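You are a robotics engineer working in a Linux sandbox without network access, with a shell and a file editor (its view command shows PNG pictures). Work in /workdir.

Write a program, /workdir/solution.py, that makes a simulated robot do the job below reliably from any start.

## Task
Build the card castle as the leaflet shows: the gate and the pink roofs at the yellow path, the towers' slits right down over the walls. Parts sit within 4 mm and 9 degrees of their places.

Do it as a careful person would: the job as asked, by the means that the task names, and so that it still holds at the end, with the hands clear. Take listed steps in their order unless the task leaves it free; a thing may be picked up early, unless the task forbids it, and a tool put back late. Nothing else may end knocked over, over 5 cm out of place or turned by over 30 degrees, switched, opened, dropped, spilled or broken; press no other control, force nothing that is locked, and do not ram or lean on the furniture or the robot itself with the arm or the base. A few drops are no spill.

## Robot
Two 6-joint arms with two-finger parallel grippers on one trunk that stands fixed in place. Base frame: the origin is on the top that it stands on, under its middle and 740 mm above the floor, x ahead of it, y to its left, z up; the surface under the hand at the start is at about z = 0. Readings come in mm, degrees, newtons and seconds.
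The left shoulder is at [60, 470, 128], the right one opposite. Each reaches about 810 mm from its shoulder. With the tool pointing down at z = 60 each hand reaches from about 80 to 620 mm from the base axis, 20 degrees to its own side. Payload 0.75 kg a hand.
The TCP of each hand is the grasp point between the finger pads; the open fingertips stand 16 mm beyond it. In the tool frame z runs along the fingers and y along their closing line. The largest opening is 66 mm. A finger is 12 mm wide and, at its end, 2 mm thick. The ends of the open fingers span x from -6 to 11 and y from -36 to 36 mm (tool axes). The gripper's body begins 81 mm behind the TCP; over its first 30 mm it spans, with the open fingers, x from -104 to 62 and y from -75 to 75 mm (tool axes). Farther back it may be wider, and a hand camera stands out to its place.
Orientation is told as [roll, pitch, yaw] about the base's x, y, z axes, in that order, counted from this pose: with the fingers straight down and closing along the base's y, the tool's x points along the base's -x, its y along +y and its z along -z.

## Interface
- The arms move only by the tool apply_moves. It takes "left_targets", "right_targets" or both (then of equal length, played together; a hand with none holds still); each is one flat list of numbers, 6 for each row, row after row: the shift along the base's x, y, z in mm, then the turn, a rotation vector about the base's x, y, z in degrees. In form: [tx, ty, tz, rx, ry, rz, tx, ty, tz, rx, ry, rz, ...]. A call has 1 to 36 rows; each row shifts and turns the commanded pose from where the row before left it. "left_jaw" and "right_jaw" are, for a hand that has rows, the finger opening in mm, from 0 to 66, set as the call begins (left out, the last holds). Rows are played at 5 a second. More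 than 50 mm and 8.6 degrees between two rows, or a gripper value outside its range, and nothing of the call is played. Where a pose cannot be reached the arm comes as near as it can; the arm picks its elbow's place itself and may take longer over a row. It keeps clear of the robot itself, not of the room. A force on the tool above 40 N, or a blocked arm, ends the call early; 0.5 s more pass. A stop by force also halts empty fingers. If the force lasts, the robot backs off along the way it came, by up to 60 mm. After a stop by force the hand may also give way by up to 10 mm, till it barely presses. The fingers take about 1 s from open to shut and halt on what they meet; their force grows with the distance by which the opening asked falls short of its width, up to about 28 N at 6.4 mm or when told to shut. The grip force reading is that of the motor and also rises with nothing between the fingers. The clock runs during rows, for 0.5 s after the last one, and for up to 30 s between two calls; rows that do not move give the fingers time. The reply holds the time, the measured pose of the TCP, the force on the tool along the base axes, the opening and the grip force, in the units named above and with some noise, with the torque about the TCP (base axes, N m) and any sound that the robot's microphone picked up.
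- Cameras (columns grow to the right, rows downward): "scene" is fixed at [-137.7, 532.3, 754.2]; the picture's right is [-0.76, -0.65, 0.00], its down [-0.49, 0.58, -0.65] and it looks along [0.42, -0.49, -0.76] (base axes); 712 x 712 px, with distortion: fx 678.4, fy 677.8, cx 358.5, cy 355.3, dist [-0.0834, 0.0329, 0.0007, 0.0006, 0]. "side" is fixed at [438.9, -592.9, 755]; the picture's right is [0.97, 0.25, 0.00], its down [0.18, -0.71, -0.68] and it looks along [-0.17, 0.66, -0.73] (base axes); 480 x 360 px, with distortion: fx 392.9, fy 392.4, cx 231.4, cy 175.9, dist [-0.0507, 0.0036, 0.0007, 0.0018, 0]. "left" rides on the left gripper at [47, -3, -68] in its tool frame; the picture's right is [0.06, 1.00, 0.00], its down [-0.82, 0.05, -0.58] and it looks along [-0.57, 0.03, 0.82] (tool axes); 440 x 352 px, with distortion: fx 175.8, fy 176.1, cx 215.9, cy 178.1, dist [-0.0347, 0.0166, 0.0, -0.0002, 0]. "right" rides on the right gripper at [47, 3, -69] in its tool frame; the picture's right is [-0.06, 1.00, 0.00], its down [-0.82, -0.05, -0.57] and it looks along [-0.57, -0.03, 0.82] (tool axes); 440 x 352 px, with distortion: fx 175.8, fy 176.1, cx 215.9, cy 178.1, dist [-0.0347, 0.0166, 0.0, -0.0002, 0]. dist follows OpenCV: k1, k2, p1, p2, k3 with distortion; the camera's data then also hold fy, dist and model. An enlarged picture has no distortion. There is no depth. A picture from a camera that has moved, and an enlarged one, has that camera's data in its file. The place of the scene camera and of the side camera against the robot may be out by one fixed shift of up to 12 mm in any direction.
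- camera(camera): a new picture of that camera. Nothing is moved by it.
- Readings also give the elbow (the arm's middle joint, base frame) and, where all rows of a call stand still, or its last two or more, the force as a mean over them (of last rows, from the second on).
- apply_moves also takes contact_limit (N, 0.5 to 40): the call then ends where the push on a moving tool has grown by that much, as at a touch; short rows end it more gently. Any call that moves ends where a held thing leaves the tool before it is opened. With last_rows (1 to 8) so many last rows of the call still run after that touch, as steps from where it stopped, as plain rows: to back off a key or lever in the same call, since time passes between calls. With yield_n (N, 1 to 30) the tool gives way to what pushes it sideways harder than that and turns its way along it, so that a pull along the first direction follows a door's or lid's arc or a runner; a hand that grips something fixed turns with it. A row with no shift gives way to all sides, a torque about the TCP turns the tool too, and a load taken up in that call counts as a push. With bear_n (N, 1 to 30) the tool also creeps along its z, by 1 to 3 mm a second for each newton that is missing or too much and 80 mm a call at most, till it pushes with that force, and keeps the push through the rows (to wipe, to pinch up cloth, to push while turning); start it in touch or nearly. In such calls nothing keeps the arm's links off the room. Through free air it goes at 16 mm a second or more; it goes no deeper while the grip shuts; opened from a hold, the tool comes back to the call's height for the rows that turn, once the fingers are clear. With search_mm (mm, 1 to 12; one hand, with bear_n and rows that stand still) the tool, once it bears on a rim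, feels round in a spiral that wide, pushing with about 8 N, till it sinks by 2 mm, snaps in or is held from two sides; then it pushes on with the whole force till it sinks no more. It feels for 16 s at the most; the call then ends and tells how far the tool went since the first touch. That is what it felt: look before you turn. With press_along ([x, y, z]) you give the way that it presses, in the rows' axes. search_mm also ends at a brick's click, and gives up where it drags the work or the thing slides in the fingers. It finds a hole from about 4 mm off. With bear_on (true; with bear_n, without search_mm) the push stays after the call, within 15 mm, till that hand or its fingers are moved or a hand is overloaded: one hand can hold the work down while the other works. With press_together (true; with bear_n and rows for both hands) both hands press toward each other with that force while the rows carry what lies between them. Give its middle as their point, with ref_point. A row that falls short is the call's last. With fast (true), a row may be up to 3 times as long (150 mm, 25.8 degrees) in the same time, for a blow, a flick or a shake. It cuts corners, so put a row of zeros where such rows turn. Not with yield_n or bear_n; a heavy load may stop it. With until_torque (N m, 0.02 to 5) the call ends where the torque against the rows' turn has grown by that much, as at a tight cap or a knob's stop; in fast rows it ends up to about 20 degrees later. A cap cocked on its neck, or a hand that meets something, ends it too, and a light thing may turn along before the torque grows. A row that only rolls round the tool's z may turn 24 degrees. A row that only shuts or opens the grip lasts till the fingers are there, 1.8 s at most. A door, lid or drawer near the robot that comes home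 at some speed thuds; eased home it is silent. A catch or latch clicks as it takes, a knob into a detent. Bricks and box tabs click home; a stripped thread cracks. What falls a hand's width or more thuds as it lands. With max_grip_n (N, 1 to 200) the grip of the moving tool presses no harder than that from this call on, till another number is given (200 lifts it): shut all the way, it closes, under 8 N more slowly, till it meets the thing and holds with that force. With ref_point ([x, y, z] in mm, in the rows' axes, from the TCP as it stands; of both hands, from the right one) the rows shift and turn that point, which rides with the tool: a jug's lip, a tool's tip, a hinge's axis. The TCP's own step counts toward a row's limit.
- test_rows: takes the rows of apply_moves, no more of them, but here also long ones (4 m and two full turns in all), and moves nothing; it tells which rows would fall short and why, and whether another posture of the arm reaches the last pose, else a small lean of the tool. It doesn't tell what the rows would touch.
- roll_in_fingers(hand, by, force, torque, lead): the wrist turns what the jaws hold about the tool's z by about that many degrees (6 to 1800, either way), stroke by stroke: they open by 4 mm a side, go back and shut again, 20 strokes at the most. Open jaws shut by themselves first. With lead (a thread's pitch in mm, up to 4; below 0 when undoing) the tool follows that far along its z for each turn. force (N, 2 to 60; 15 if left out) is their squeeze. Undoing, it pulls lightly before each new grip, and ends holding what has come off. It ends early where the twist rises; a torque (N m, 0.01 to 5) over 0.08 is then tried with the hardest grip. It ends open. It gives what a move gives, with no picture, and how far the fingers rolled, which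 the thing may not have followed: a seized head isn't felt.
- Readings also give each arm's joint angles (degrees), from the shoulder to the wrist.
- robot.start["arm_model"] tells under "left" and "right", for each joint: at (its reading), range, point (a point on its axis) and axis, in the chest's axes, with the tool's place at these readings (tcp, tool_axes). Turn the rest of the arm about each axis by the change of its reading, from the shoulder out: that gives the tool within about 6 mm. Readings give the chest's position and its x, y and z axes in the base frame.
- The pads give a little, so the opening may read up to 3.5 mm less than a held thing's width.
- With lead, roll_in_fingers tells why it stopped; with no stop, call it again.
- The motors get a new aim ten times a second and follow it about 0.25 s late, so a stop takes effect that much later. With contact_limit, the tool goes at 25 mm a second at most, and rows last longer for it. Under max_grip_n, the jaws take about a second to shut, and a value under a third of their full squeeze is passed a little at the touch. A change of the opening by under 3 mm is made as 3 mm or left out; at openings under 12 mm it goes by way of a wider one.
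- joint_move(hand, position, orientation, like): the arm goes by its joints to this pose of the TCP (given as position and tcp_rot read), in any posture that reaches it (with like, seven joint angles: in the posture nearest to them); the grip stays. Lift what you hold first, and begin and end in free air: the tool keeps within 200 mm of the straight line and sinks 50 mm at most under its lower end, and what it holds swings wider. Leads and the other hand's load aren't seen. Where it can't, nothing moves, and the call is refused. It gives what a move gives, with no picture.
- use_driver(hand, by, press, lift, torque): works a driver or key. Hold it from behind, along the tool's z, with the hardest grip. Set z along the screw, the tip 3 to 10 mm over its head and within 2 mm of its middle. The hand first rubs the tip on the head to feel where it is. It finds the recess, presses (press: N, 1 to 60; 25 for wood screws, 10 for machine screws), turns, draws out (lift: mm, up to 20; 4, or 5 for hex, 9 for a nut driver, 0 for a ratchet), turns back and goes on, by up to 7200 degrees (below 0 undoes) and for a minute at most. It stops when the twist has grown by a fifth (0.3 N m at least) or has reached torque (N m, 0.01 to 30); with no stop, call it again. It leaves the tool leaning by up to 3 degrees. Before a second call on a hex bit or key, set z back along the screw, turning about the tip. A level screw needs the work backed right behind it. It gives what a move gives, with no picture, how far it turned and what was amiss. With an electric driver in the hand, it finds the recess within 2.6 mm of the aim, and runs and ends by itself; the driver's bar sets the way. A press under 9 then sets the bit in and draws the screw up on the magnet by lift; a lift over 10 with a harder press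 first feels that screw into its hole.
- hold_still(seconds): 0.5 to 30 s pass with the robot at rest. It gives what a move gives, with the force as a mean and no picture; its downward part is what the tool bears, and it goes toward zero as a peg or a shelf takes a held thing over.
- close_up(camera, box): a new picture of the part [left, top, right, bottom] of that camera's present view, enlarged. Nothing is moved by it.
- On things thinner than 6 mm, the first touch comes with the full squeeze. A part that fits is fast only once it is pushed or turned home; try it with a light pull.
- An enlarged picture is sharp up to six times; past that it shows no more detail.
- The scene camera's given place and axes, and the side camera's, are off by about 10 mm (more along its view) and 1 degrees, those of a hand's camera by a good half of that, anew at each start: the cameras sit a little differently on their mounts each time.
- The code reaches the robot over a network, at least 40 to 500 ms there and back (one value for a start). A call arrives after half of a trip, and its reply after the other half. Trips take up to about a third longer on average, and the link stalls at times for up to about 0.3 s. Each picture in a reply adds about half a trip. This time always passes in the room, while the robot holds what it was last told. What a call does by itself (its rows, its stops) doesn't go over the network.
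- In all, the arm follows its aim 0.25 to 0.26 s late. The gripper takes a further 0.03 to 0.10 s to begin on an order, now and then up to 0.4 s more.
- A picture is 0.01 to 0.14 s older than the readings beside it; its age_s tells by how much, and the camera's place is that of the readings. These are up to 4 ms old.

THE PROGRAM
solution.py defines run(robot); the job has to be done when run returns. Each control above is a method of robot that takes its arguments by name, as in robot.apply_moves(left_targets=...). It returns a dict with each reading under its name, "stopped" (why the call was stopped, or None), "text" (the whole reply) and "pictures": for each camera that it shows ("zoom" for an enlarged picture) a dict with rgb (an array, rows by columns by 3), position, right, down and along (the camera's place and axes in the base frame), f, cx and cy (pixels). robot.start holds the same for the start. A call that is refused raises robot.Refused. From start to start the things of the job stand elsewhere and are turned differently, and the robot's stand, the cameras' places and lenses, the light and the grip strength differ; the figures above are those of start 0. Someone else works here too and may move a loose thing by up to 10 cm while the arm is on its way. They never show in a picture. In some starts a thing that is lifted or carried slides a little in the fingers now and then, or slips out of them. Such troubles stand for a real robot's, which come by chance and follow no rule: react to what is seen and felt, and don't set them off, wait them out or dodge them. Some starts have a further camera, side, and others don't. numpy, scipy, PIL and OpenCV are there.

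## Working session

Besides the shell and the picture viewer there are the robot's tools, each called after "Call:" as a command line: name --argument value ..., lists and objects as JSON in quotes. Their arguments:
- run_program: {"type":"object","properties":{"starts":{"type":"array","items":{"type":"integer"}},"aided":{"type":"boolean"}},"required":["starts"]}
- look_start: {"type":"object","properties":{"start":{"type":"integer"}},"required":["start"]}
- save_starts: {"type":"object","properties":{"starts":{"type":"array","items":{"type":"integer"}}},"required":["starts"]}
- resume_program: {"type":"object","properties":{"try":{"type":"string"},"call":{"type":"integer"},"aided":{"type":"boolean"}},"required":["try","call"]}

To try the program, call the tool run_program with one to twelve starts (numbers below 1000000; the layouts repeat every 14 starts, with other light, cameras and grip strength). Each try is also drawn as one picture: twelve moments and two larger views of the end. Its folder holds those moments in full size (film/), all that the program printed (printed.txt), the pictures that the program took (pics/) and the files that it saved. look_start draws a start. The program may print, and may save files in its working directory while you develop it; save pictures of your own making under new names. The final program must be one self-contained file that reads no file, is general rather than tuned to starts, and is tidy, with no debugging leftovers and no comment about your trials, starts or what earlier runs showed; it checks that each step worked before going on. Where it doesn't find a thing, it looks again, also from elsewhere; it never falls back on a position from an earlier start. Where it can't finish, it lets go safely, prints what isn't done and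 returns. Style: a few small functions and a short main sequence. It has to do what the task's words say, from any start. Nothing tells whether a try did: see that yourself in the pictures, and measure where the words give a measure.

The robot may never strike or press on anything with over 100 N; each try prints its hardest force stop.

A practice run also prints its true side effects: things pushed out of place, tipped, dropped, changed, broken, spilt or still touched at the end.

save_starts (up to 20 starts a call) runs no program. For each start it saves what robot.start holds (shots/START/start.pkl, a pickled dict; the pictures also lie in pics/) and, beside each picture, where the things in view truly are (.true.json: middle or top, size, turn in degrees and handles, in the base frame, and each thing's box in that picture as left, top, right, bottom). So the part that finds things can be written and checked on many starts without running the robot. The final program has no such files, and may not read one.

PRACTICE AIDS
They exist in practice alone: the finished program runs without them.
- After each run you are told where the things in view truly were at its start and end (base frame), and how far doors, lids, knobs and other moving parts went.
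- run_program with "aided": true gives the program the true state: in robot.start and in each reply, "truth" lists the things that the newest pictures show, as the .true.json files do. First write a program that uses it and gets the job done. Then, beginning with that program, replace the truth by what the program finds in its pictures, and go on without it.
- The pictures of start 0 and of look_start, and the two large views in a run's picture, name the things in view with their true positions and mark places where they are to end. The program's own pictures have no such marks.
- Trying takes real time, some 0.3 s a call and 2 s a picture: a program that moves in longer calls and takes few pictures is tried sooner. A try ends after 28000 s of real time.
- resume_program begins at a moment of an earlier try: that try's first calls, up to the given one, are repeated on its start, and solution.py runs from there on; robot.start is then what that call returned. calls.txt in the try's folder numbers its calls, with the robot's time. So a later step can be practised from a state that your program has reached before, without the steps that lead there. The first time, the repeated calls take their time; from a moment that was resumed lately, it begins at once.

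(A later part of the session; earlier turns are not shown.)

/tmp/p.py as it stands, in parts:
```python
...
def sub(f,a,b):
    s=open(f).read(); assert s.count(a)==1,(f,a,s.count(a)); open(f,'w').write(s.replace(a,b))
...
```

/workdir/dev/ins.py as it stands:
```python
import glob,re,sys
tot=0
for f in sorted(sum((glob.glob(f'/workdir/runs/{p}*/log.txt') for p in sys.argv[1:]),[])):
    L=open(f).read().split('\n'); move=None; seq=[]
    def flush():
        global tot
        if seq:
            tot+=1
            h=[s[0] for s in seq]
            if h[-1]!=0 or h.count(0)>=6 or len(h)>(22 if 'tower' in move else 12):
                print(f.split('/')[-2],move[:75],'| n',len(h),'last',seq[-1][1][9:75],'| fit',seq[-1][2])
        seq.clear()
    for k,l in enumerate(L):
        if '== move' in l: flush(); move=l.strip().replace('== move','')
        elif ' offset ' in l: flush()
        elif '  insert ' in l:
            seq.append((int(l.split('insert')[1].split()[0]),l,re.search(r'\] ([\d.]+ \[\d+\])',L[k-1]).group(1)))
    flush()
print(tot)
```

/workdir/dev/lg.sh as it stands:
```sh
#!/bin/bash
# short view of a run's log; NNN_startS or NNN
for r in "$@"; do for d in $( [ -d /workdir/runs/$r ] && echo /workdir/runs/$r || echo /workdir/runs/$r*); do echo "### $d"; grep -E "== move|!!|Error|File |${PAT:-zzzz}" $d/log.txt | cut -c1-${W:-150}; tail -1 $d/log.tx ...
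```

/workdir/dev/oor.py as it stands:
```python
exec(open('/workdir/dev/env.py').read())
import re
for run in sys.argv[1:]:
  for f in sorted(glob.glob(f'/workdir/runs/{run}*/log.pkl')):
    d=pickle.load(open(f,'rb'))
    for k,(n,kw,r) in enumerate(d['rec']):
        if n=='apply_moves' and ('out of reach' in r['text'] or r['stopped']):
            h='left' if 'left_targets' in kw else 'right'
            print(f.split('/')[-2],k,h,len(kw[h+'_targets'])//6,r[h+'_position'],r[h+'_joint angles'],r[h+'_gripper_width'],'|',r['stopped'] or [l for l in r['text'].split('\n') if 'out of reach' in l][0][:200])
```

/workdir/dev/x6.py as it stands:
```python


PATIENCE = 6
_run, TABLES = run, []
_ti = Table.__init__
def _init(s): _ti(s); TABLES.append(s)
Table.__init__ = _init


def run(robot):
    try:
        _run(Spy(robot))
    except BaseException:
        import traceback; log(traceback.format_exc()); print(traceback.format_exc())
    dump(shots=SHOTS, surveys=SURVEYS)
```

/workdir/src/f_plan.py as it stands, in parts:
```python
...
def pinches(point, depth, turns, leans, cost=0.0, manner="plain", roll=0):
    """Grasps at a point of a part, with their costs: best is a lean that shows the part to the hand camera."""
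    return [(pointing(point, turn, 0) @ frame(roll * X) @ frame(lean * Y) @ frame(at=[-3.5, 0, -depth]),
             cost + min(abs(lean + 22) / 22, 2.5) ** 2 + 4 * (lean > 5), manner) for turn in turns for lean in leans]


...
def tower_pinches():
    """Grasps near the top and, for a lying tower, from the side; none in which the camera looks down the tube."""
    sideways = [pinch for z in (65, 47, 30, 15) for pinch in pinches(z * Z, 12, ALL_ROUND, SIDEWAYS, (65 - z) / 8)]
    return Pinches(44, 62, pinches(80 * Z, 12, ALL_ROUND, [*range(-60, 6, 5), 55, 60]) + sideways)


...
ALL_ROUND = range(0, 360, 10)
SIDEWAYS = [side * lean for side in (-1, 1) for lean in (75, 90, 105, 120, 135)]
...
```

View /tmp/a.png

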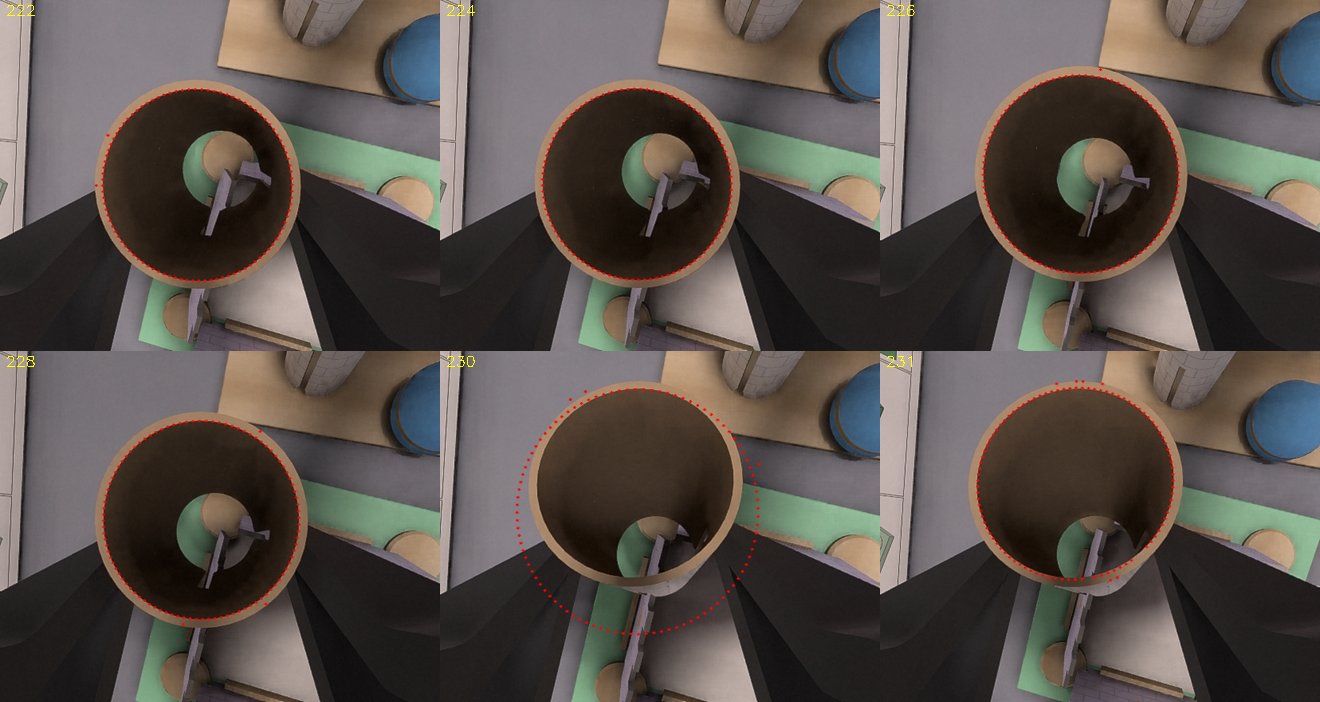

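```bash
cd /workdir; python3 - <<'EOF'
exec(open('/tmp/p.py').read())
f='src/f_plan.py'
sub(f,'''    """Grasps near the top and, for a lying tower, from the side; none in which the camera looks down the tube."""
    sideways = [pinch for z in (65, 47, 30, 15) for pinch in pinches(z * Z, 12, ALL_ROUND, SIDEWAYS, (65 - z) / 8)]
''','''    """Grasps near the top and, for a lying tower, from the side; it's bad if the camera looks down the tube."""
    sideways = [pinch for z in (65, 47, 30, 15) for lean in SIDEWAYS
                for pinch in pinches(z * Z, 12, ALL_ROUND, [lean], (65 - z) / 8 + 6 * (lean == -135))]
''')
EOF
python3 dev/final.py /tmp/f.py; dev/mk.sh dev/x6.py
```

```text
1965 lines
long 1100 121 costs = [onward(goal) + max(30 - left[-1], 0) / 8 if left.min() > 4 el
2060 solution.py
```

Call:
run_program --starts '[151,156,158,152,165,170,172,179,153,154,155,157]'

```text
start 151: the program ran to its end; ended at 935 s after 720 calls; force stops 0; side effects: none; picture: runs/053_start151/film.png
truly, at the start (base frame, mm): castle base middle [173.0, -42.0, 10.0], turned 85.0 degrees; gate wall middle [38.0, 201.0, 38.0], turned -90.0 degrees; slit tower middle [190.0, 285.0, 54.0], turned 29.0 degrees; pink tower roof middle [7.0, -256.0, 39.0], turned -172.0 degrees; castle wall middle [83.0, 201.0, 38.0], turned -90.0 degrees; slit tower middle [204.0, 159.0, 54.0], turned 110.0 degrees; pink tower roof middle [104.0, -298.0, 39.0], turned 89.0 degrees; castle wall middle [128.0, 202.0, 38.0], turned -90.0 degrees; slit tower middle [212.0, -204.0, 54.0], turned -147.0 degrees; blue tower roof middle [2.0, -330.0, 39.0], turned 5.0 degrees; castle wall middle [-7.0, 201.0, 38.0], turned -90.0 degrees; slit tower middle [168.0, -290.0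, 54.0], turned -5.0 degrees; blue tower roof middle [105.0, -212.0, 39.0], turned 89.0 degrees; castle leaflet middle [422.0, -80.0, 133.0], turned -86.0 degrees; tower board middle [104.0, -255.0, 3.0], turned -91.0 degrees; wall board middle [108.0, 202.0, 10.0], turned -90.0 degrees
truly, at the end (base frame, mm): castle base middle [171.0, -42.0, 10.0], turned 85.0 degrees; gate wall middle [236.0, -47.0, 44.0], turned -96.0 degrees; slit tower middle [112.0, 28.0, 60.0], turned -96.0 degrees; pink tower roof middle [241.0, 15.0, 130.0], turned 140.0 degrees; castle wall middle [106.0, -37.0, 44.0], turned -95.0 degrees; slit tower middle [241.0, 16.0, 60.0], turned 176.0 degrees; pink tower roof middle [230.0, -113.0, 130.0], turned 88.0 degrees; castle wall middle [177.0, 22.0, 44.0], turned -6.0 degrees; slit tower middle [229.0, -113.0, 60.0], turned 84.0 degrees; blue tower roof middle [112.0, 28.0, 130.0], turned -41.0 degrees; castle wall middle [164.0, -107.0, 44.0], turned -5.0 degrees; slit tower middle [100.0, -101.0, 60.0], turned -5.0 degrees; blue tower roof middle [101.0, -101.0, 130.0], turned 63.0 degrees; castle leaflet middle [422.0, -80.0, 133.0], turned -86.0 degrees; tower board middle [104.0, -255.0, 3.0], turned -91.0 degrees; wall board middle [108.0, 202.0, 10.0], turned -90.0 degrees
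The castle is built.

start 156: the program ran to its end; ended at 1310 s after 852 calls; force stops 0; side effects: none; picture: runs/053_start156/film.png
truly, at the start (base frame, mm): castle base middle [160.0, -30.0, 10.0], turned -90.0 degrees; gate wall middle [40.0, 216.0, 38.0], turned -95.0 degrees; slit tower middle [211.0, 283.0, 54.0], turned -130.0 degrees; pink tower roof middle [7.0, -214.0, 39.0], turned 101.0 degrees; castle wall middle [85.0, 212.0, 38.0], turned -95.0 degrees; slit tower middle [138.0, 78.0, 33.0], turned -8.0 degrees; pink tower roof middle [135.0, -324.0, 39.0], turned 130.0 degrees; castle wall middle [130.0, 208.0, 38.0], turned -95.0 degrees; slit tower middle [211.0, -174.0, 54.0], turned -111.0 degrees; blue tower roof middle [25.0, -323.0, 39.0], turned 20.0 degrees; castle wall middle [-5.0, 220.0, 38.0], turned -95.0 degrees; slit tower middle [318.0, -292.0, 22.0], turned -86.0 degrees; blue tower roof middle [129.0, -187.0, 39.0], turned -76.0 degrees; coin chute middle [330.0, -695.0, 46.0], turned -180.0 degrees; tower board middle [110.0, -258.0, 3.0], turned -89.0 degrees; wall board middle [110.0, 210.0, 10.0], turned -95.0 degrees
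truly, at the end (base frame, mm): castle base middle [160.0, -30.0, 10.0], turned -90.0 degrees; gate wall middle [95.0, -31.0, 44.0], turned -91.0 degrees; slit tower middle [95.0, 35.0, 60.0], turned -90.0 degrees; pink tower roof middle [96.0, 34.0, 130.0], turned 106.0 degrees; castle wall middle [160.0, 35.0, 44.0], turned 0.0 degrees; slit tower middle [225.0, 35.0, 60.0], turned -180.0 degrees; pink tower roof middle [96.0, -95.0, 130.0], turned 139.0 degrees; castle wall middle [225.0, -30.0, 44.0], turned -90.0 degrees; slit tower middle [225.0, -95.0, 60.0], turned 89.0 degrees; blue tower roof middle [225.0, 35.0, 130.0], turned -35.0 degrees; castle wall middle [160.0, -95.0, 44.0], turned 0.0 degrees; slit tower middle [95.0, -95.0, 60.0], turned 2.0 degrees; blue tower roof middle [226.0, -95.0, 130.0], turned -11.0 degrees; castle leaflet middle [438.0, -56.0, 133.0], turned -83.0 degrees; tower board middle [110.0, -257.0, 3.0], turned -89.0 degrees; wall board middle [110.0, 210.0, 10.0], turned -95.0 degrees
Looking again: a pink roof isn't where it was.
The castle is built.

start 158: the program ran to its end; ended at 912 s after 686 calls; force stops 0; side effects: none; picture: runs/053_start158/film.png
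truly, at the start (base frame, mm): castle base middle [182.0, 39.0, 10.0], turned -89.0 degrees; gate wall middle [35.0, 258.0, 38.0], turned -94.0 degrees; slit tower middle [160.0, 359.0, 50.0], turned -141.0 degrees; pink tower roof middle [3.0, -152.0, 39.0], turned -32.0 degrees; castle wall middle [80.0, 255.0, 38.0], turned -94.0 degrees; slit tower middle [232.0, 218.0, 54.0], turned 59.0 degrees; pink tower roof middle [117.0, -260.0, 39.0], turned 84.0 degrees; castle wall middle [125.0, 252.0, 38.0], turned -94.0 degrees; slit tower middle [244.0, -189.0, 54.0], turned -57.0 degrees; blue tower roof middle [2.0, -288.0, 39.0], turned -18.0 degrees; castle wall middle [-10.0, 262.0, 38.0], turned -94.0 degrees; slit tower middle [186.0, -257.0, 54.0], turned -103.0 degrees; blue tower roof middle [125.0, -120.0, 36.0], turned -176.0 degrees; coin chute middle [330.0, -645.0, 46.0], turned -180.0 degrees; tower board middle [122.0, -217.0, 3.0], turned -96.0 degrees
truly, at the end (base frame, mm): castle base middle [182.0, 39.0, 10.0], turned -89.0 degrees; gate wall middle [117.0, 38.0, 44.0], turned -89.0 degrees; slit tower middle [116.0, 103.0, 60.0], turned -89.0 degrees; pink tower roof middle [117.0, 103.0, 130.0], turned -55.0 degrees; castle wall middle [182.0, 104.0, 44.0], turned 1.0 degrees; slit tower middle [246.0, 105.0, 60.0], turned 179.0 degrees; pink tower roof middle [119.0, -27.0, 130.0], turned 91.0 degrees; castle wall middle [247.0, 39.0, 44.0], turned -89.0 degrees; slit tower middle [118.0, -27.0, 60.0], turned 2.0 degrees; blue tower roof middle [249.0, -25.0, 130.0], turned -49.0 degrees; castle wall middle [183.0, -26.0, 44.0], turned 1.0 degrees; slit tower middle [248.0, -25.0, 60.0], turned 91.0 degrees; blue tower roof middle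 [245.0, 105.0, 130.0], turned -176.0 degrees; tower board middle [122.0, -217.0, 3.0], turned -96.0 degrees; wall board middle [105.0, 253.0, 10.0], turned -94.0 degrees; castle leaflet middle [498.0, -4.0, 133.0], turned -81.0 degrees
The castle is built.

start 152: the program ran to its end; ended at 1214 s after 801 calls; force stops 0; side effects: none; picture: runs/053_start152/film.png
truly, at the start (base frame, mm): castle base middle [160.0, 20.0, 10.0], turned -90.0 degrees; gate wall middle [50.0, 239.0, 38.0], turned -85.0 degrees; slit tower middle [228.0, 409.0, 22.0], turned -163.0 degrees; pink tower roof middle [44.0, -112.0, 36.0], turned 4.0 degrees; castle wall middle [95.0, 243.0, 38.0], turned -85.0 degrees; slit tower middle [227.0, 173.0, 54.0], turned 120.0 degrees; pink tower roof middle [125.0, -253.0, 39.0], turned 90.0 degrees; castle wall middle [140.0, 247.0, 38.0], turned -85.0 degrees; slit tower middle [198.0, -82.0, 34.0], turned 173.0 degrees; blue tower roof middle [4.0, -257.0, 39.0], turned -32.0 degrees; castle wall middle [6.0, 235.0, 38.0], turned -85.0 degrees; slit tower middle [251.0, -370.0, 22.0], turned 22.0 degrees; blue tower roof middle [125.0, -167.0, 39.0], turned 90.0 degrees; coin chute middle [330.0, -645.0, 46.0], turned -180.0 degrees; tower board middle [125.0, -210.0, 3.0], turned -90.0 degrees; green coin tube middle [208.0, -752.0, 35.0], turned 90.0 degrees
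truly, at the end (base frame, mm): castle base middle [160.0, 20.0, 10.0], turned -90.0 degrees; gate wall middle [95.0, 19.0, 44.0], turned -89.0 degrees; slit tower middle [95.0, 84.0, 60.0], turned -90.0 degrees; pink tower roof middle [95.0, 84.0, 130.0], turned 26.0 degrees; castle wall middle [225.0, 19.0, 44.0], turned -90.0 degrees; slit tower middle [225.0, -45.0, 60.0], turned 90.0 degrees; pink tower roof middle [96.0, -46.0, 130.0], turned 40.0 degrees; castle wall middle [159.0, 85.0, 44.0], turned 0.0 degrees; slit tower middle [225.0, 85.0, 60.0], turned 180.0 degrees; blue tower roof middle [225.0, 84.0, 130.0], turned -72.0 degrees; castle wall middle [161.0, -45.0, 44.0], turned 0.0 degrees; slit tower middle [95.0, -45.0, 60.0], turned 0.0 degrees; blue tower roof middle [226.0, -45.0, 130.0], turned 94.0 degrees; tower board middle [125.0, -210.0, 3.0], turned -90.0 degrees; wall board middle [120.0, 245.0, 10.0], turned -85.0 degrees; castle leaflet middle [432.0, 5.0, 133.0], turned -105.0 degrees
The castle is built.

start 165: the program ran to its end; ended at 1039 s after 698 calls; force stops 0; side effects: none; picture: runs/053_start165/film.png
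truly, at the start (base frame, mm): castle base middle [173.0, -42.0, 10.0], turned 85.0 degrees; gate wall middle [38.0, 201.0, 38.0], turned -90.0 degrees; slit tower middle [190.0, 285.0, 54.0], turned 29.0 degrees; pink tower roof middle [7.0, -256.0, 39.0], turned -172.0 degrees; castle wall middle [83.0, 202.0, 38.0], turned -90.0 degrees; slit tower middle [204.0, 160.0, 54.0], turned 110.0 degrees; pink tower roof middle [104.0, -298.0, 39.0], turned 89.0 degrees; castle wall middle [128.0, 202.0, 38.0], turned -90.0 degrees; slit tower middle [212.0, -204.0, 54.0], turned -147.0 degrees; blue tower roof middle [2.0, -330.0, 39.0], turned 5.0 degrees; castle wall middle [-7.0, 201.0, 38.0], turned -90.0 degrees; slit tower middle [168.0, -290.0, 54.0], turned -5.0 degrees; blue tower roof middle [105.0, -212.0, 39.0], turned 89.0 degrees; castle leaflet middle [422.0, -80.0, 133.0], turned -86.0 degrees; tower board middle [104.0, -255.0, 3.0], turned -91.0 degrees; coin chute middle [330.0, -695.0, 46.0], turned -180.0 degrees
truly, at the end (base frame, mm): castle base middle [173.0, -43.0, 10.0], turned 85.0 degrees; gate wall middle [238.0, -48.0, 44.0], turned -95.0 degrees; slit tower middle [114.0, 28.0, 60.0], turned -95.0 degrees; pink tower roof middle [233.0, -113.0, 130.0], turned -170.0 degrees; castle wall middle [108.0, -38.0, 44.0], turned -95.0 degrees; slit tower middle [243.0, 16.0, 60.0], turned 176.0 degrees; pink tower roof middle [244.0, 16.0, 130.0], turned 12.0 degrees; castle wall middle [179.0, 22.0, 44.0], turned -6.0 degrees; slit tower middle [232.0, -113.0, 60.0], turned 86.0 degrees; blue tower roof middle [115.0, 28.0, 130.0], turned -51.0 degrees; castle wall middle [168.0, -108.0, 44.0], turned -6.0 degrees; slit tower middle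 [103.0, -102.0, 60.0], turned -5.0 degrees; blue tower roof middle [103.0, -101.0, 130.0], turned 76.0 degrees; castle leaflet middle [422.0, -80.0, 133.0], turned -86.0 degrees; tower board middle [105.0, -255.0, 3.0], turned -91.0 degrees; wall board middle [108.0, 202.0, 10.0], turned -90.0 degrees
The castle is built.

start 170: the program ran to its end; ended at 1205 s after 759 calls; force stops 0; side effects: none; picture: runs/053_start170/film.png
truly, at the start (base frame, mm): castle base middle [160.0, -30.0, 10.0], turned -90.0 degrees; gate wall middle [40.0, 216.0, 38.0], turned -95.0 degrees; slit tower middle [211.0, 283.0, 54.0], turned -130.0 degrees; pink tower roof middle [7.0, -214.0, 39.0], turned 101.0 degrees; castle wall middle [85.0, 212.0, 38.0], turned -95.0 degrees; slit tower middle [138.0, 78.0, 33.0], turned -8.0 degrees; pink tower roof middle [135.0, -324.0, 39.0], turned 130.0 degrees; castle wall middle [130.0, 208.0, 38.0], turned -95.0 degrees; slit tower middle [211.0, -174.0, 54.0], turned -111.0 degrees; blue tower roof middle [25.0, -323.0, 39.0], turned 20.0 degrees; castle wall middle [-5.0, 220.0, 38.0], turned -95.0 degrees; slit tower middle [318.0, -292.0, 22.0], turned -86.0 degrees; blue tower roof middle [129.0, -187.0, 39.0], turned -76.0 degrees; tower board middle [110.0, -258.0, 3.0], turned -89.0 degrees; castle leaflet middle [438.0, -56.0, 133.0], turned -83.0 degrees; wall board middle [110.0, 210.0, 10.0], turned -95.0 degrees
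truly, at the end (base frame, mm): castle base middle [160.0, -30.0, 10.0], turned -90.0 degrees; gate wall middle [95.0, -31.0, 44.0], turned -90.0 degrees; slit tower middle [95.0, 35.0, 60.0], turned -90.0 degrees; pink tower roof middle [96.0, 35.0, 130.0], turned 107.0 degrees; castle wall middle [159.0, 35.0, 44.0], turned 0.0 degrees; slit tower middle [225.0, 35.0, 60.0], turned 180.0 degrees; pink tower roof middle [96.0, -95.0, 130.0], turned 116.0 degrees; castle wall middle [225.0, -29.0, 44.0], turned -90.0 degrees; slit tower middle [95.0, -95.0, 60.0], turned 0.0 degrees; blue tower roof middle [225.0, 35.0, 130.0], turned -33.0 degrees; castle wall middle [161.0, -95.0, 44.0], turned 0.0 degrees; slit tower middle [225.0, -95.0, 60.0], turned 89.0 degrees; blue tower roof middle [225.0, -96.0, 130.0], turned -117.0 degrees; castle leaflet middle [438.0, -56.0, 133.0], turned -83.0 degrees; tower board middle [110.0, -257.0, 3.0], turned -89.0 degrees; wall board middle [110.0, 210.0, 10.0], turned -95.0 degrees
The castle is built.

start 172: the program ran to its end; ended at 1188 s after 810 calls; force stops 0; side effects: none; picture: runs/053_start172/film.png
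truly, at the start (base frame, mm): castle base middle [182.0, 39.0, 10.0], turned -89.0 degrees; gate wall middle [35.0, 258.0, 38.0], turned -94.0 degrees; slit tower middle [160.0, 359.0, 50.0], turned -141.0 degrees; pink tower roof middle [3.0, -152.0, 39.0], turned -32.0 degrees; castle wall middle [80.0, 255.0, 38.0], turned -94.0 degrees; slit tower middle [232.0, 218.0, 54.0], turned 59.0 degrees; pink tower roof middle [117.0, -260.0, 39.0], turned 84.0 degrees; castle wall middle [125.0, 252.0, 38.0], turned -94.0 degrees; slit tower middle [244.0, -189.0, 54.0], turned -57.0 degrees; blue tower roof middle [2.0, -288.0, 39.0], turned -18.0 degrees; castle wall middle [-10.0, 262.0, 38.0], turned -94.0 degrees; slit tower middle [186.0, -257.0, 54.0], turned -103.0 degrees; blue tower roof middle [125.0, -120.0, 36.0], turned -176.0 degrees; coin chute middle [330.0, -645.0, 46.0], turned -180.0 degrees; tower board middle [122.0, -217.0, 3.0], turned -96.0 degrees; wall board middle [105.0, 253.0, 10.0], turned -94.0 degrees
truly, at the end (base frame, mm): castle base middle [182.0, 39.0, 10.0], turned -89.0 degrees; gate wall middle [117.0, 37.0, 44.0], turned -89.0 degrees; slit tower middle [116.0, 103.0, 60.0], turned -89.0 degrees; pink tower roof middle [116.0, 102.0, 130.0], turned -58.0 degrees; castle wall middle [181.0, 104.0, 44.0], turned 1.0 degrees; slit tower middle [246.0, 105.0, 60.0], turned -180.0 degrees; pink tower roof middle [119.0, -27.0, 130.0], turned 87.0 degrees; castle wall middle [247.0, 41.0, 44.0], turned -89.0 degrees; slit tower middle [118.0, -27.0, 60.0], turned 0.0 degrees; blue tower roof middle [249.0, -25.0, 130.0], turned -30.0 degrees; castle wall middle [184.0, -26.0, 44.0], turned 1.0 degrees; slit tower middle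 [248.0, -25.0, 60.0], turned 92.0 degrees; blue tower roof middle [246.0, 105.0, 130.0], turned -170.0 degrees; tower board middle [122.0, -217.0, 3.0], turned -96.0 degrees; wall board middle [105.0, 253.0, 10.0], turned -94.0 degrees; castle leaflet middle [498.0, -4.0, 133.0], turned -81.0 degrees
Looking again: out of reach.
The castle is built.

start 179: the program ran to its end; ended at 1262 s after 747 calls; force stops 0; side effects: none; picture: runs/053_start179/film.png
truly, at the start (base frame, mm): castle base middle [173.0, -42.0, 10.0], turned 85.0 degrees; gate wall middle [38.0, 201.0, 38.0], turned -90.0 degrees; slit tower middle [190.0, 285.0, 54.0], turned 29.0 degrees; pink tower roof middle [7.0, -256.0, 39.0], turned -172.0 degrees; castle wall middle [83.0, 202.0, 38.0], turned -90.0 degrees; slit tower middle [204.0, 160.0, 54.0], turned 110.0 degrees; pink tower roof middle [104.0, -298.0, 39.0], turned 89.0 degrees; castle wall middle [128.0, 202.0, 38.0], turned -90.0 degrees; slit tower middle [212.0, -204.0, 54.0], turned -147.0 degrees; blue tower roof middle [2.0, -330.0, 39.0], turned 5.0 degrees; castle wall middle [-7.0, 201.0, 38.0], turned -90.0 degrees; slit tower middle [168.0, -290.0, 54.0], turned -5.0 degrees; blue tower roof middle [105.0, -212.0, 39.0], turned 89.0 degrees; castle leaflet middle [422.0, -80.0, 133.0], turned -86.0 degrees; tower board middle [104.0, -255.0, 3.0], turned -91.0 degrees; wall board middle [108.0, 202.0, 10.0], turned -90.0 degrees
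truly, at the end (base frame, mm): castle base middle [173.0, -42.0, 10.0], turned 85.0 degrees; gate wall middle [238.0, -47.0, 44.0], turned -95.0 degrees; slit tower middle [114.0, 28.0, 60.0], turned -96.0 degrees; pink tower roof middle [243.0, 16.0, 130.0], turned 128.0 degrees; castle wall middle [108.0, -37.0, 44.0], turned -95.0 degrees; slit tower middle [243.0, 17.0, 60.0], turned 175.0 degrees; pink tower roof middle [232.0, -113.0, 130.0], turned 93.0 degrees; castle wall middle [177.0, 22.0, 44.0], turned -5.0 degrees; slit tower middle [232.0, -113.0, 60.0], turned 85.0 degrees; blue tower roof middle [114.0, 28.0, 130.0], turned -60.0 degrees; castle wall middle [166.0, -107.0, 44.0], turned -5.0 degrees; slit tower middle [103.0, -102.0, 60.0], turned -4.0 degrees; blue tower roof middle [103.0, -102.0, 130.0], turned 80.0 degrees; castle leaflet middle [422.0, -80.0, 133.0], turned -86.0 degrees; tower board middle [104.0, -255.0, 3.0], turned -91.0 degrees; wall board middle [108.0, 202.0, 10.0], turned -90.0 degrees
The castle is built.

start 153: the program ran to its end; ended at 1524 s after 1004 calls; force stops 0; side effects: none; picture: runs/053_start153/film.png
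truly, at the start (base frame, mm): castle base middle [184.0, -36.0, 10.0], turned -91.0 degrees; gate wall middle [56.0, 208.0, 38.0], turned -92.0 degrees; slit tower middle [219.0, 276.0, 54.0], turned 19.0 degrees; pink tower roof middle [22.0, -195.0, 39.0], turned -159.0 degrees; castle wall middle [101.0, 206.0, 38.0], turned -92.0 degrees; slit tower middle [360.0, 100.0, 22.0], turned 29.0 degrees; pink tower roof middle [134.0, -275.0, 39.0], turned 173.0 degrees; castle wall middle [146.0, 204.0, 38.0], turned -92.0 degrees; slit tower middle [212.0, -214.0, 54.0], turned -17.0 degrees; blue tower roof middle [3.0, -309.0, 39.0], turned -45.0 degrees; castle wall middle [11.0, 210.0, 38.0], turned -92.0 degrees; slit tower middle [255.0, -325.0, 54.0], turned 166.0 degrees; blue tower roof middle [134.0, -193.0, 39.0], turned -53.0 degrees; tower board middle [135.0, -256.0, 3.0], turned -88.0 degrees; coin chute middle [330.0, -695.0, 46.0], turned -180.0 degrees; wall board middle [126.0, 205.0, 10.0], turned -92.0 degrees
truly, at the end (base frame, mm): castle base middle [184.0, -35.0, 10.0], turned -91.0 degrees; gate wall middle [119.0, -34.0, 44.0], turned -91.0 degrees; slit tower middle [250.0, 29.0, 60.0], turned 178.0 degrees; pink tower roof middle [121.0, 31.0, 130.0], turned -172.0 degrees; castle wall middle [185.0, 30.0, 44.0], turned -1.0 degrees; slit tower middle [121.0, 31.0, 60.0], turned -92.0 degrees; pink tower roof middle [118.0, -99.0, 130.0], turned 111.0 degrees; castle wall middle [249.0, -36.0, 44.0], turned -91.0 degrees; slit tower middle [118.0, -99.0, 60.0], turned 0.0 degrees; blue tower roof middle [248.0, -101.0, 130.0], turned -99.0 degrees; castle wall middle [183.0, -100.0, 44.0], turned -2.0 degrees; slit tower middle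 [248.0, -101.0, 60.0], turned 89.0 degrees; blue tower roof middle [250.0, 29.0, 130.0], turned -105.0 degrees; castle leaflet middle [509.0, -66.0, 133.0], turned -84.0 degrees; tower board middle [135.0, -256.0, 3.0], turned -88.0 degrees; wall board middle [126.0, 205.0, 10.0], turned -92.0 degrees
Looking again: the tower sits badly in the fingers.
The castle is built.

start 154: the program ran to its end; ended at 1096 s after 749 calls; force stops 0; side effects: none; picture: runs/053_start154/film.png
truly, at the start (base frame, mm): castle base middle [216.0, -49.0, 10.0], turned -91.0 degrees; gate wall middle [305.0, -262.0, 38.0], turned 91.0 degrees; slit tower middle [126.0, -329.0, 54.0], turned -120.0 degrees; pink tower roof middle [331.0, 156.0, 39.0], turned -110.0 degrees; castle wall middle [260.0, -262.0, 38.0], turned 91.0 degrees; slit tower middle [158.0, -217.0, 54.0], turned 116.0 degrees; pink tower roof middle [207.0, 243.0, 39.0], turned -67.0 degrees; castle wall middle [215.0, -263.0, 38.0], turned 91.0 degrees; slit tower middle [10.0, 195.0, 22.0], turned -78.0 degrees; blue tower roof middle [352.0, 271.0, 39.0], turned -75.0 degrees; castle wall middle [350.0, -261.0, 38.0], turned 91.0 degrees; slit tower middle [107.0, 293.0, 54.0], turned 130.0 degrees; blue tower roof middle [202.0, 112.0, 36.0], turned -134.0 degrees; wall board middle [235.0, -263.0, 10.0], turned 91.0 degrees; tower board middle [219.0, 214.0, 3.0], turned 92.0 degrees
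truly, at the end (base frame, mm): castle base middle [216.0, -49.0, 10.0], turned -91.0 degrees; gate wall middle [151.0, -48.0, 44.0], turned -90.0 degrees; slit tower middle [280.0, -114.0, 60.0], turned 90.0 degrees; pink tower roof middle [151.0, -114.0, 130.0], turned -104.0 degrees; castle wall middle [217.0, 16.0, 44.0], turned -1.0 degrees; slit tower middle [151.0, -114.0, 60.0], turned -2.0 degrees; pink tower roof middle [152.0, 17.0, 130.0], turned -104.0 degrees; castle wall middle [216.0, -114.0, 44.0], turned 0.0 degrees; slit tower middle [152.0, 17.0, 60.0], turned -92.0 degrees; blue tower roof middle [281.0, 15.0, 130.0], turned -77.0 degrees; castle wall middle [281.0, -50.0, 44.0], turned -90.0 degrees; slit tower middle [282.0, 15.0, 60.0], turned 180.0 degrees; blue tower roof middle [280.0, -114.0, 130.0], turned -134.0 degrees; wall board middle [235.0, -263.0, 10.0], turned 91.0 degrees; tower board middle [219.0, 214.0, 3.0], turned 92.0 degrees
The castle is built.

start 155: the program ran to its end; ended at 1099 s after 722 calls; force stops 0; side effects: none; picture: runs/053_start155/film.png
truly, at the start (base frame, mm): castle base middle [210.0, -4.0, 10.0], turned -92.0 degrees; gate wall middle [55.0, 200.0, 38.0], turned -90.0 degrees; slit tower middle [239.0, 270.0, 54.0], turned -45.0 degrees; pink tower roof middle [44.0, -201.0, 39.0], turned 79.0 degrees; castle wall middle [100.0, 200.0, 38.0], turned -90.0 degrees; slit tower middle [257.0, 141.0, 54.0], turned 93.0 degrees; pink tower roof middle [153.0, -305.0, 39.0], turned -18.0 degrees; castle wall middle [145.0, 200.0, 38.0], turned -90.0 degrees; slit tower middle [309.0, -152.0, 22.0], turned 158.0 degrees; blue tower roof middle [28.0, -286.0, 39.0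], turned 79.0 degrees; castle wall middle [10.0, 200.0, 38.0], turned -90.0 degrees; slit tower middle [307.0, -312.0, 44.0], turned -93.0 degrees; blue tower roof middle [133.0, -218.0, 39.0], turned 79.0 degrees; tower board middle [125.0, -260.0, 3.0], turned -101.0 degrees; castle leaflet middle [443.0, -105.0, 133.0], turned -94.0 degrees; coin chute middle [330.0, -695.0, 46.0], turned -180.0 degrees
truly, at the end (base frame, mm): castle base middle [210.0, -4.0, 10.0], turned -92.0 degrees; gate wall middle [145.0, -1.0, 44.0], turned -92.0 degrees; slit tower middle [277.0, 59.0, 60.0], turned 178.0 degrees; pink tower roof middle [147.0, 62.0, 130.0], turned 58.0 degrees; castle wall middle [213.0, 61.0, 44.0], turned -1.0 degrees; slit tower middle [274.0, -71.0, 60.0], turned 88.0 degrees; pink tower roof middle [145.0, -67.0, 130.0], turned -45.0 degrees; castle wall middle [275.0, -5.0, 44.0], turned -91.0 degrees; slit tower middle [147.0, 62.0, 60.0], turned -92.0 degrees; blue tower roof middle [277.0, 58.0, 130.0], turned -8.0 degrees; castle wall middle [209.0, -69.0, 44.0], turned -1.0 degrees; slit tower middle [144.0, -67.0, 60.0], turned -2.0 degrees; blue tower roof middle [274.0, -72.0, 130.0], turned 142.0 degrees; castle leaflet middle [443.0, -105.0, 133.0], turned -94.0 degrees; tower board middle [125.0, -260.0, 3.0], turned -101.0 degrees; wall board middle [125.0, 200.0, 10.0], turned -90.0 degrees
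The castle is built.

start 157: the program ran to its end; ended at 965 s after 760 calls; force stops 0; side effects: none; picture: runs/053_start157/film.png
truly, at the start (base frame, mm): castle base middle [201.0, -26.0, 10.0], turned -92.0 degrees; gate wall middle [44.0, 218.0, 38.0], turned -93.0 degrees; slit tower middle [201.0, 281.0, 54.0], turned -106.0 degrees; pink tower roof middle [36.0, -179.0, 39.0], turned -73.0 degrees; castle wall middle [89.0, 216.0, 38.0], turned -93.0 degrees; slit tower middle [209.0, 144.0, 54.0], turned 170.0 degrees; pink tower roof middle [142.0, -301.0, 39.0], turned 83.0 degrees; castle wall middle [134.0, 214.0, 38.0], turned -93.0 degrees; slit tower middle [248.0, -195.0, 54.0], turned 52.0 degrees; blue tower roof middle [26.0, -288.0, 39.0], turned -60.0 degrees; castle wall middle [-1.0, 220.0, 38.0], turned -93.0 degrees; slit tower middle [273.0, -325.0, 54.0], turned 22.0 degrees; blue tower roof middle [152.0, -215.0, 39.0], turned 83.0 degrees; castle leaflet middle [443.0, -65.0, 133.0], turned -90.0 degrees; tower board middle [147.0, -258.0, 3.0], turned -97.0 degrees; wall board middle [114.0, 215.0, 10.0], turned -93.0 degrees
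truly, at the end (base frame, mm): castle base middle [202.0, -27.0, 10.0], turned -92.0 degrees; gate wall middle [137.0, -24.0, 44.0], turned -92.0 degrees; slit tower middle [140.0, 40.0, 60.0], turned -94.0 degrees; pink tower roof middle [141.0, 40.0, 130.0], turned -76.0 degrees; castle wall middle [204.0, 37.0, 44.0], turned -2.0 degrees; slit tower middle [270.0, 35.0, 60.0], turned 178.0 degrees; pink tower roof middle [135.0, -89.0, 130.0], turned 69.0 degrees; castle wall middle [267.0, -29.0, 44.0], turned -93.0 degrees; slit tower middle [264.0, -95.0, 60.0], turned 87.0 degrees; blue tower roof middle [269.0, 34.0, 130.0], turned -138.0 degrees; castle wall middle [198.0, -92.0, 44.0], turned -3.0 degrees; slit tower middle [135.0, -89.0, 60.0], turned -1.0 degrees; blue tower roof middle [264.0, -94.0, 130.0], turned 80.0 degrees; castle leaflet middle [443.0, -65.0, 133.0], turned -90.0 degrees; tower board middle [147.0, -258.0, 3.0], turned -97.0 degrees; wall board middle [114.0, 215.0, 10.0], turned -93.0 degrees
The castle is built.
```

```bash
cd /workdir; for s in 153 172 156; do echo "## $s"; grep -B22 -A1 -E "TROUBLE" runs/053_start$s/log.txt | grep -v "   built" | cut -c1-200 | tail -26; done; python3 dev/ins.py 053; python3 dev/oor.py runs/053*
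```

```text
## 153
  816 slits 127.78 27.31 0 1 0
  816 refit tower [-0.09  0.72 -0.03  0.45  0.04  0.6 ] 0.78 [76] #258
  820 base [ 0.53 -0.25 -0.44 -0.01  0.02 -0.12] 0.99 132 #259
  820 offset [4.26 7.8  0.  ]
  821 base [-0.2   0.17  0.4   0.02 -0.01 -0.03] 0.97 178 #260
  821 refit tower [-0.04  0.26 -0.03  0.16  0.01  0.42] 0.83 [82] #261
  821   insert 72 [ 0.16 -3.47 -0.58 -0.76 -0.15 -0.36] 2
  823 base [-0.24  0.06  0.27  0.03 -0.01  0.05] 0.96 188 #262
  823 refit tower [-0.04  0.19 -0.01  0.12  0.02  0.33] 0.83 [82] #263
  823   insert 67 [ 1.1   0.98  1.4   0.18 -0.16 -0.59] 2
  825 base [-0.05 -0.12  0.18  0.02 -0.01 -0.01] 0.95 192 #264
  825 refit tower [-0.05  0.25 -0.04  0.2   0.02  0.21] 0.86 [83] #265
  825   insert 62 [ 0.99  1.15 -0.82  0.24 -0.28 -0.09] 2
  827 base [ 0.23  0.43 -0.33 -0.03  0.04 -0.04] 0.85 166 #266
  828 refit tower [-0.11  0.01  0.02  1.92  0.42  0.07] 0.81 [80] #267
  828   insert 58 [-0.74 -1.72 -2.2  -2.22 -0.15 -0.12] 7
  829 base [ 0.02 -0.18  0.17 -0.01  0.04  0.08] 0.83 169 #268
  830 refit tower [ 0.12 -0.29 -4.17  0.91  0.42 -0.03] 0.24 [24] #269
  830   insert 58 [-2.87  0.98  1.7  -0.18  0.13  0.32] 6
  834 refit tower [-2.29 11.55  1.78 12.2   2.61  0.36] 0.96 [93] #270
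  834 slits 127.78 27.31 0 1 0
  834 refit tower [-0.38 -0.63 -0.11 -0.41  0.18  0.3 ] 0.94 [94] #271
  834 !! TROUBLE the tower sits badly in the fingers 444 
  854 refit tower [-0.41 -0.84  0.03 -0.57  0.27  0.03] 0.98 [98] #272
## 172
  906 base [ 0.53  0.78  1.11  0.04 -0.09  0.24] 0.73 168 #419
  906 refit blue roof [  0.88   0.37   0.33  -1.21   0.42 -90.21] 0.64 [159] #420 #421
  906 refit tower [ 0.1  -0.18  0.21  0.   -0.01 -0.4 ] 0.73 [160] #422 #423
  906 refit tower [-0.19 -0.09 -0.16 -0.3  -0.37 -0.14] 0.64 [200] #424 #425
  906 refit tower [-0.14  0.04 -0.04  0.11  0.02  0.01] 0.7 [113] #426 #427
  906 refit tower [ 0.12  0.03  0.15 -0.16  0.06  0.01] 0.84 [154] #428 #429
  906 refit wall [ 0.01 -0.01 -0.05  0.03 -0.11 -0.33] 0.92 [123] #430 #431
  906 refit wall [-0.02 -0.   -0.01 -0.04 -0.05 -0.06] 0.66 [27] #432 #433
  906 refit wall [ 0.    0.12  0.05 -0.05 -0.09 -0.08] 0.84 [101] #434 #435
  906 refit gate [ 0.01 -0.03 -0.01 -0.07 -0.13 -0.07] 0.53 [43] #436 #437
  907 costs [(([   8., -287.]), [(5.8)])]
  907 == move blue roof [   8. -287.   40.] 10 [253. -25.  99.] right 5.78 -35.0 601
  909 refit blue roof [-1.13  1.09 -1.21  1.47  1.14 -0.03] 0.84 [125] #438
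  909 !! TROUBLE out of reach 604 
  913 base [-0.09 -0.02 -0.07 -0.01  0.02 -0.03] 0.83 180 #439
## 156
 1012 refit blue roof [ 0.71  0.8  -0.17  0.05  0.26 -0.09] 0.82 [220] #459 #460
 1012 refit tower [ 0.47  0.7   1.04 -0.6   0.21  0.56] 0.8 [173] #461 #462
 1012 refit tower [ 0.96  0.98  0.35 -1.27 -0.03  0.  ] 0.74 [187] #463 #464
 1012 refit tower [ 0.22  0.06  0.36 -0.4   0.15 -0.08] 0.76 [136] #465 #466
 1012 refit tower [ 0.27  0.27  0.33 -0.51  0.41  0.04] 0.73 [111] #467 #468
 1012 refit wall [ 0.08  0.18  0.15 -0.27  0.1   0.06] 0.92 [106] #469 #470
 1012 refit wall [-0.09  0.02  0.07  0.03  0.07  0.21] 0.82 [51] #471 #472
 1012 refit wall [ 0.1   0.21  0.09 -0.56  0.16 -0.03] 0.82 [100] #473 #474
 1012 refit gate [-0.02 -0.02 -0.   -0.05  0.05 -0.06] 0.54 [44] #475 #476
 1013 costs [(([  12., -212.]), [(2.5), (1.6)]), (([ 140., -322.]), [(1.9), (0.8)])]
 1014 == move pink roof [ 140. -322.   41.] 9 [102. -92. 103.] right 0.76 -35.0 716
 1016 refit pink roof [0. 0. 0. 0. 0. 0.] 0.0 [0] #477
 1016 !! TROUBLE a pink roof isn't where it was 718 
 1020 base [ 0.02 -0.12  0.05  0.03  0.01 -0.01] 0.85 178 #478
053_start152 639  tower [354. 376.  47.] 7 [219.  82.  12.] left 0.01 -20.0 330 | n 12 last nsert 48 [-1.28  0.05 -1.14 -0.03  0.27  0.17] 7 | fit 0.22 [58]
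053_start153 580  tower [ 249. -331.   54.] 6 [ 246. -109.   13.] right 0.01 -20.0 293 | n 10 last nsert 40 [-2.26  1.25  2.66 -0.12  0.02 -0.26] 5 | fit 0.19 [54]
053_start153 580  tower [ 249. -331.   54.] 6 [ 246. -109.   13.] right 0.01 -20.0 293 | n 11 last nsert 44 [-1.82  1.82 -3.56  0.34 -0.06  0.12] 5 | fit 0.35 [81]
053_start153 580  tower [ 249. -331.   54.] 6 [ 246. -109.   13.] right 0.01 -20.0 293 | n 8 last nsert 48 [-0.91  0.7   0.87 -0.1  -0.3  -0.47] 5 | fit 0.26 [55]
053_start153 580  tower [ 249. -331.   54.] 6 [ 246. -109.   13.] right 0.01 -20.0 293 | n 13 last nsert 44 [-0.77 -2.95 -4.72 -0.98 -0.23  0.01] 7 | fit 0.85 [81]
053_start153 580  tower [ 249. -331.   54.] 6 [ 246. -109.   13.] right 0.01 -20.0 293 | n 5 last nsert 58 [-2.87  0.98  1.7  -0.18  0.13  0.32] 6 | fit 0.24 [24]
053_start157 581  tower [216. 144.  54.] 7 [275.  36.  12.] left 0.01 -20.0 356 | n 23 last nsert 0 [ 0.01 -1.12 -3.68 -1.31  0.31 -1.31] 5 | fit 0.8 [247]
053_start172 642  tower [ 189. -256.   55.] 6 [253. -25.  12.] right 0.53 -20.0 344 | n 11 last nsert 35 [-1.73 -1.57 -5.52 -0.64  0.56  0.26] 5 | fit 0.49 [133]
053_start179 633  tower [ 210. -204.   55.] 4 [ 229. -115.   12.] right 0.02 -20.0 365 | n 6 last nsert 51 [-0.05 -0.84  0.62 -0.24 -0.28  0.18] 4 | fit 0.19 [46]
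154
```

```bash
cd /workdir; for s in 151 165 179 153 158 172; do W=110 dev/lg.sh 053_start$s | grep -E "###|roof|!!"; done
```

```text
### /workdir/runs/053_start151
  760 == move blue roof [ 103. -211.   40.] 11 [  97. -102.   99.] right 0.82 -35.0 542
  802 == move blue roof [  -1. -328.   40.] None [  37. -318.    8.] right 14.89 -50.0 581
  817 == move blue roof [  39. -317.   40.] 10 [110.  28.  97.] right 3.93 -45.0 603
  845 == move pink roof [ 100. -298.   41.] 8 [ 227. -115.   99.] right 0.06 -25.0 642
  872 == move pink roof [   5. -254.   40.] 9 [239.  15.  97.] right 1.47 -45.0 682
### /workdir/runs/053_start165
  804 == move blue roof [ 103. -211.   40.] 11 [ 101. -103.   99.] right 0.78 -35.0 525
  849 == move blue roof [  -1. -328.   40.] None [  38. -318.    8.] right 16.84 -50.0 563
  866 == move blue roof [  34. -319.   40.] 10 [113.  27.  97.] right 4.69 -40.0 584
  898 == move pink roof [  99. -298.   41.] 9 [242.  14.  97.] right 0.02 -25.0 623
  931 == move pink roof [   6. -253.   40.] 8 [ 230. -115.   99.] right 1.46 -40.0 661
### /workdir/runs/053_start179
  896 == move blue roof [ 102. -211.   40.] 11 [ 100. -102.  100.] right 0.76 -35.0 570
  933 == move blue roof [  -2. -327.   39.] None [  36. -317.    8.] right 16.35 -50.0 609
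  948 == move blue roof [  35. -319.   40.] 10 [111.  27.  98.] right 6.43 -35.0 631
  985 == move pink roof [ 100. -297.   40.] 8 [ 229. -114.   99.] right 0.04 -20.0 669
 1014 == move pink roof [   5. -253.   39.] 9 [241.  17.  98.] right 1.57 -45.0 710
### /workdir/runs/053_start153
  834 !! TROUBLE the tower sits badly in the fingers 444 
 1205 == move blue roof [ 131. -196.   40.] 11 [251.  24.  97.] right 0.04 -25.0 849
 1234 == move blue roof [  -2. -310.   40.] 10 [ 246. -106.  100.] right 5.17 -40.0 889
 1263 == move pink roof [ 129. -277.   40.] 9 [ 116. -102.  100.] right 0.52 -35.0 928
 1288 == move pink roof [  19. -197.   40.] 8 [120.  28.  98.] right 1.99 -45.0 966
### /workdir/runs/053_start158
  781 == move blue roof [ 132. -120.   39.] 11 [250. 107.  98.] right 2.49 -40.0 519
  826 == move blue roof [   8. -287.   40.] 10 [253. -24.  99.] right 5.79 -35.0 570
  852 == move pink roof [ 123. -258.   42.] 9 [124. -27. 100.] right 0.95 -35.0 609
  880 == move pink roof [  11. -151.   43.] 8 [120. 103.  99.] right 4.96 -45.0 649
### /workdir/runs/053_start172
  878 == move blue roof [ 130. -119.   39.] 11 [250. 106.  98.] right 2.48 -45.0 560
  907 == move blue roof [   8. -287.   40.] 10 [253. -25.  99.] right 5.78 -35.0 601
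  909 !! TROUBLE out of reach 604 
  957 == move blue roof [   7. -287.   40.] None [  41. -267.    8.] right 5.71 -40.0 668
  974 == move blue roof [  41. -268.   40.] 10 [255. -24.  98.] right 3.33 -25.0 689
 1000 == move pink roof [ 119. -257.   42.] 9 [123. -28. 100.] right 0.95 -35.0 727
 1028 == move pink roof [  10. -151.   42.] 8 [120. 102. 100.] right 4.93 -45.0 768
```

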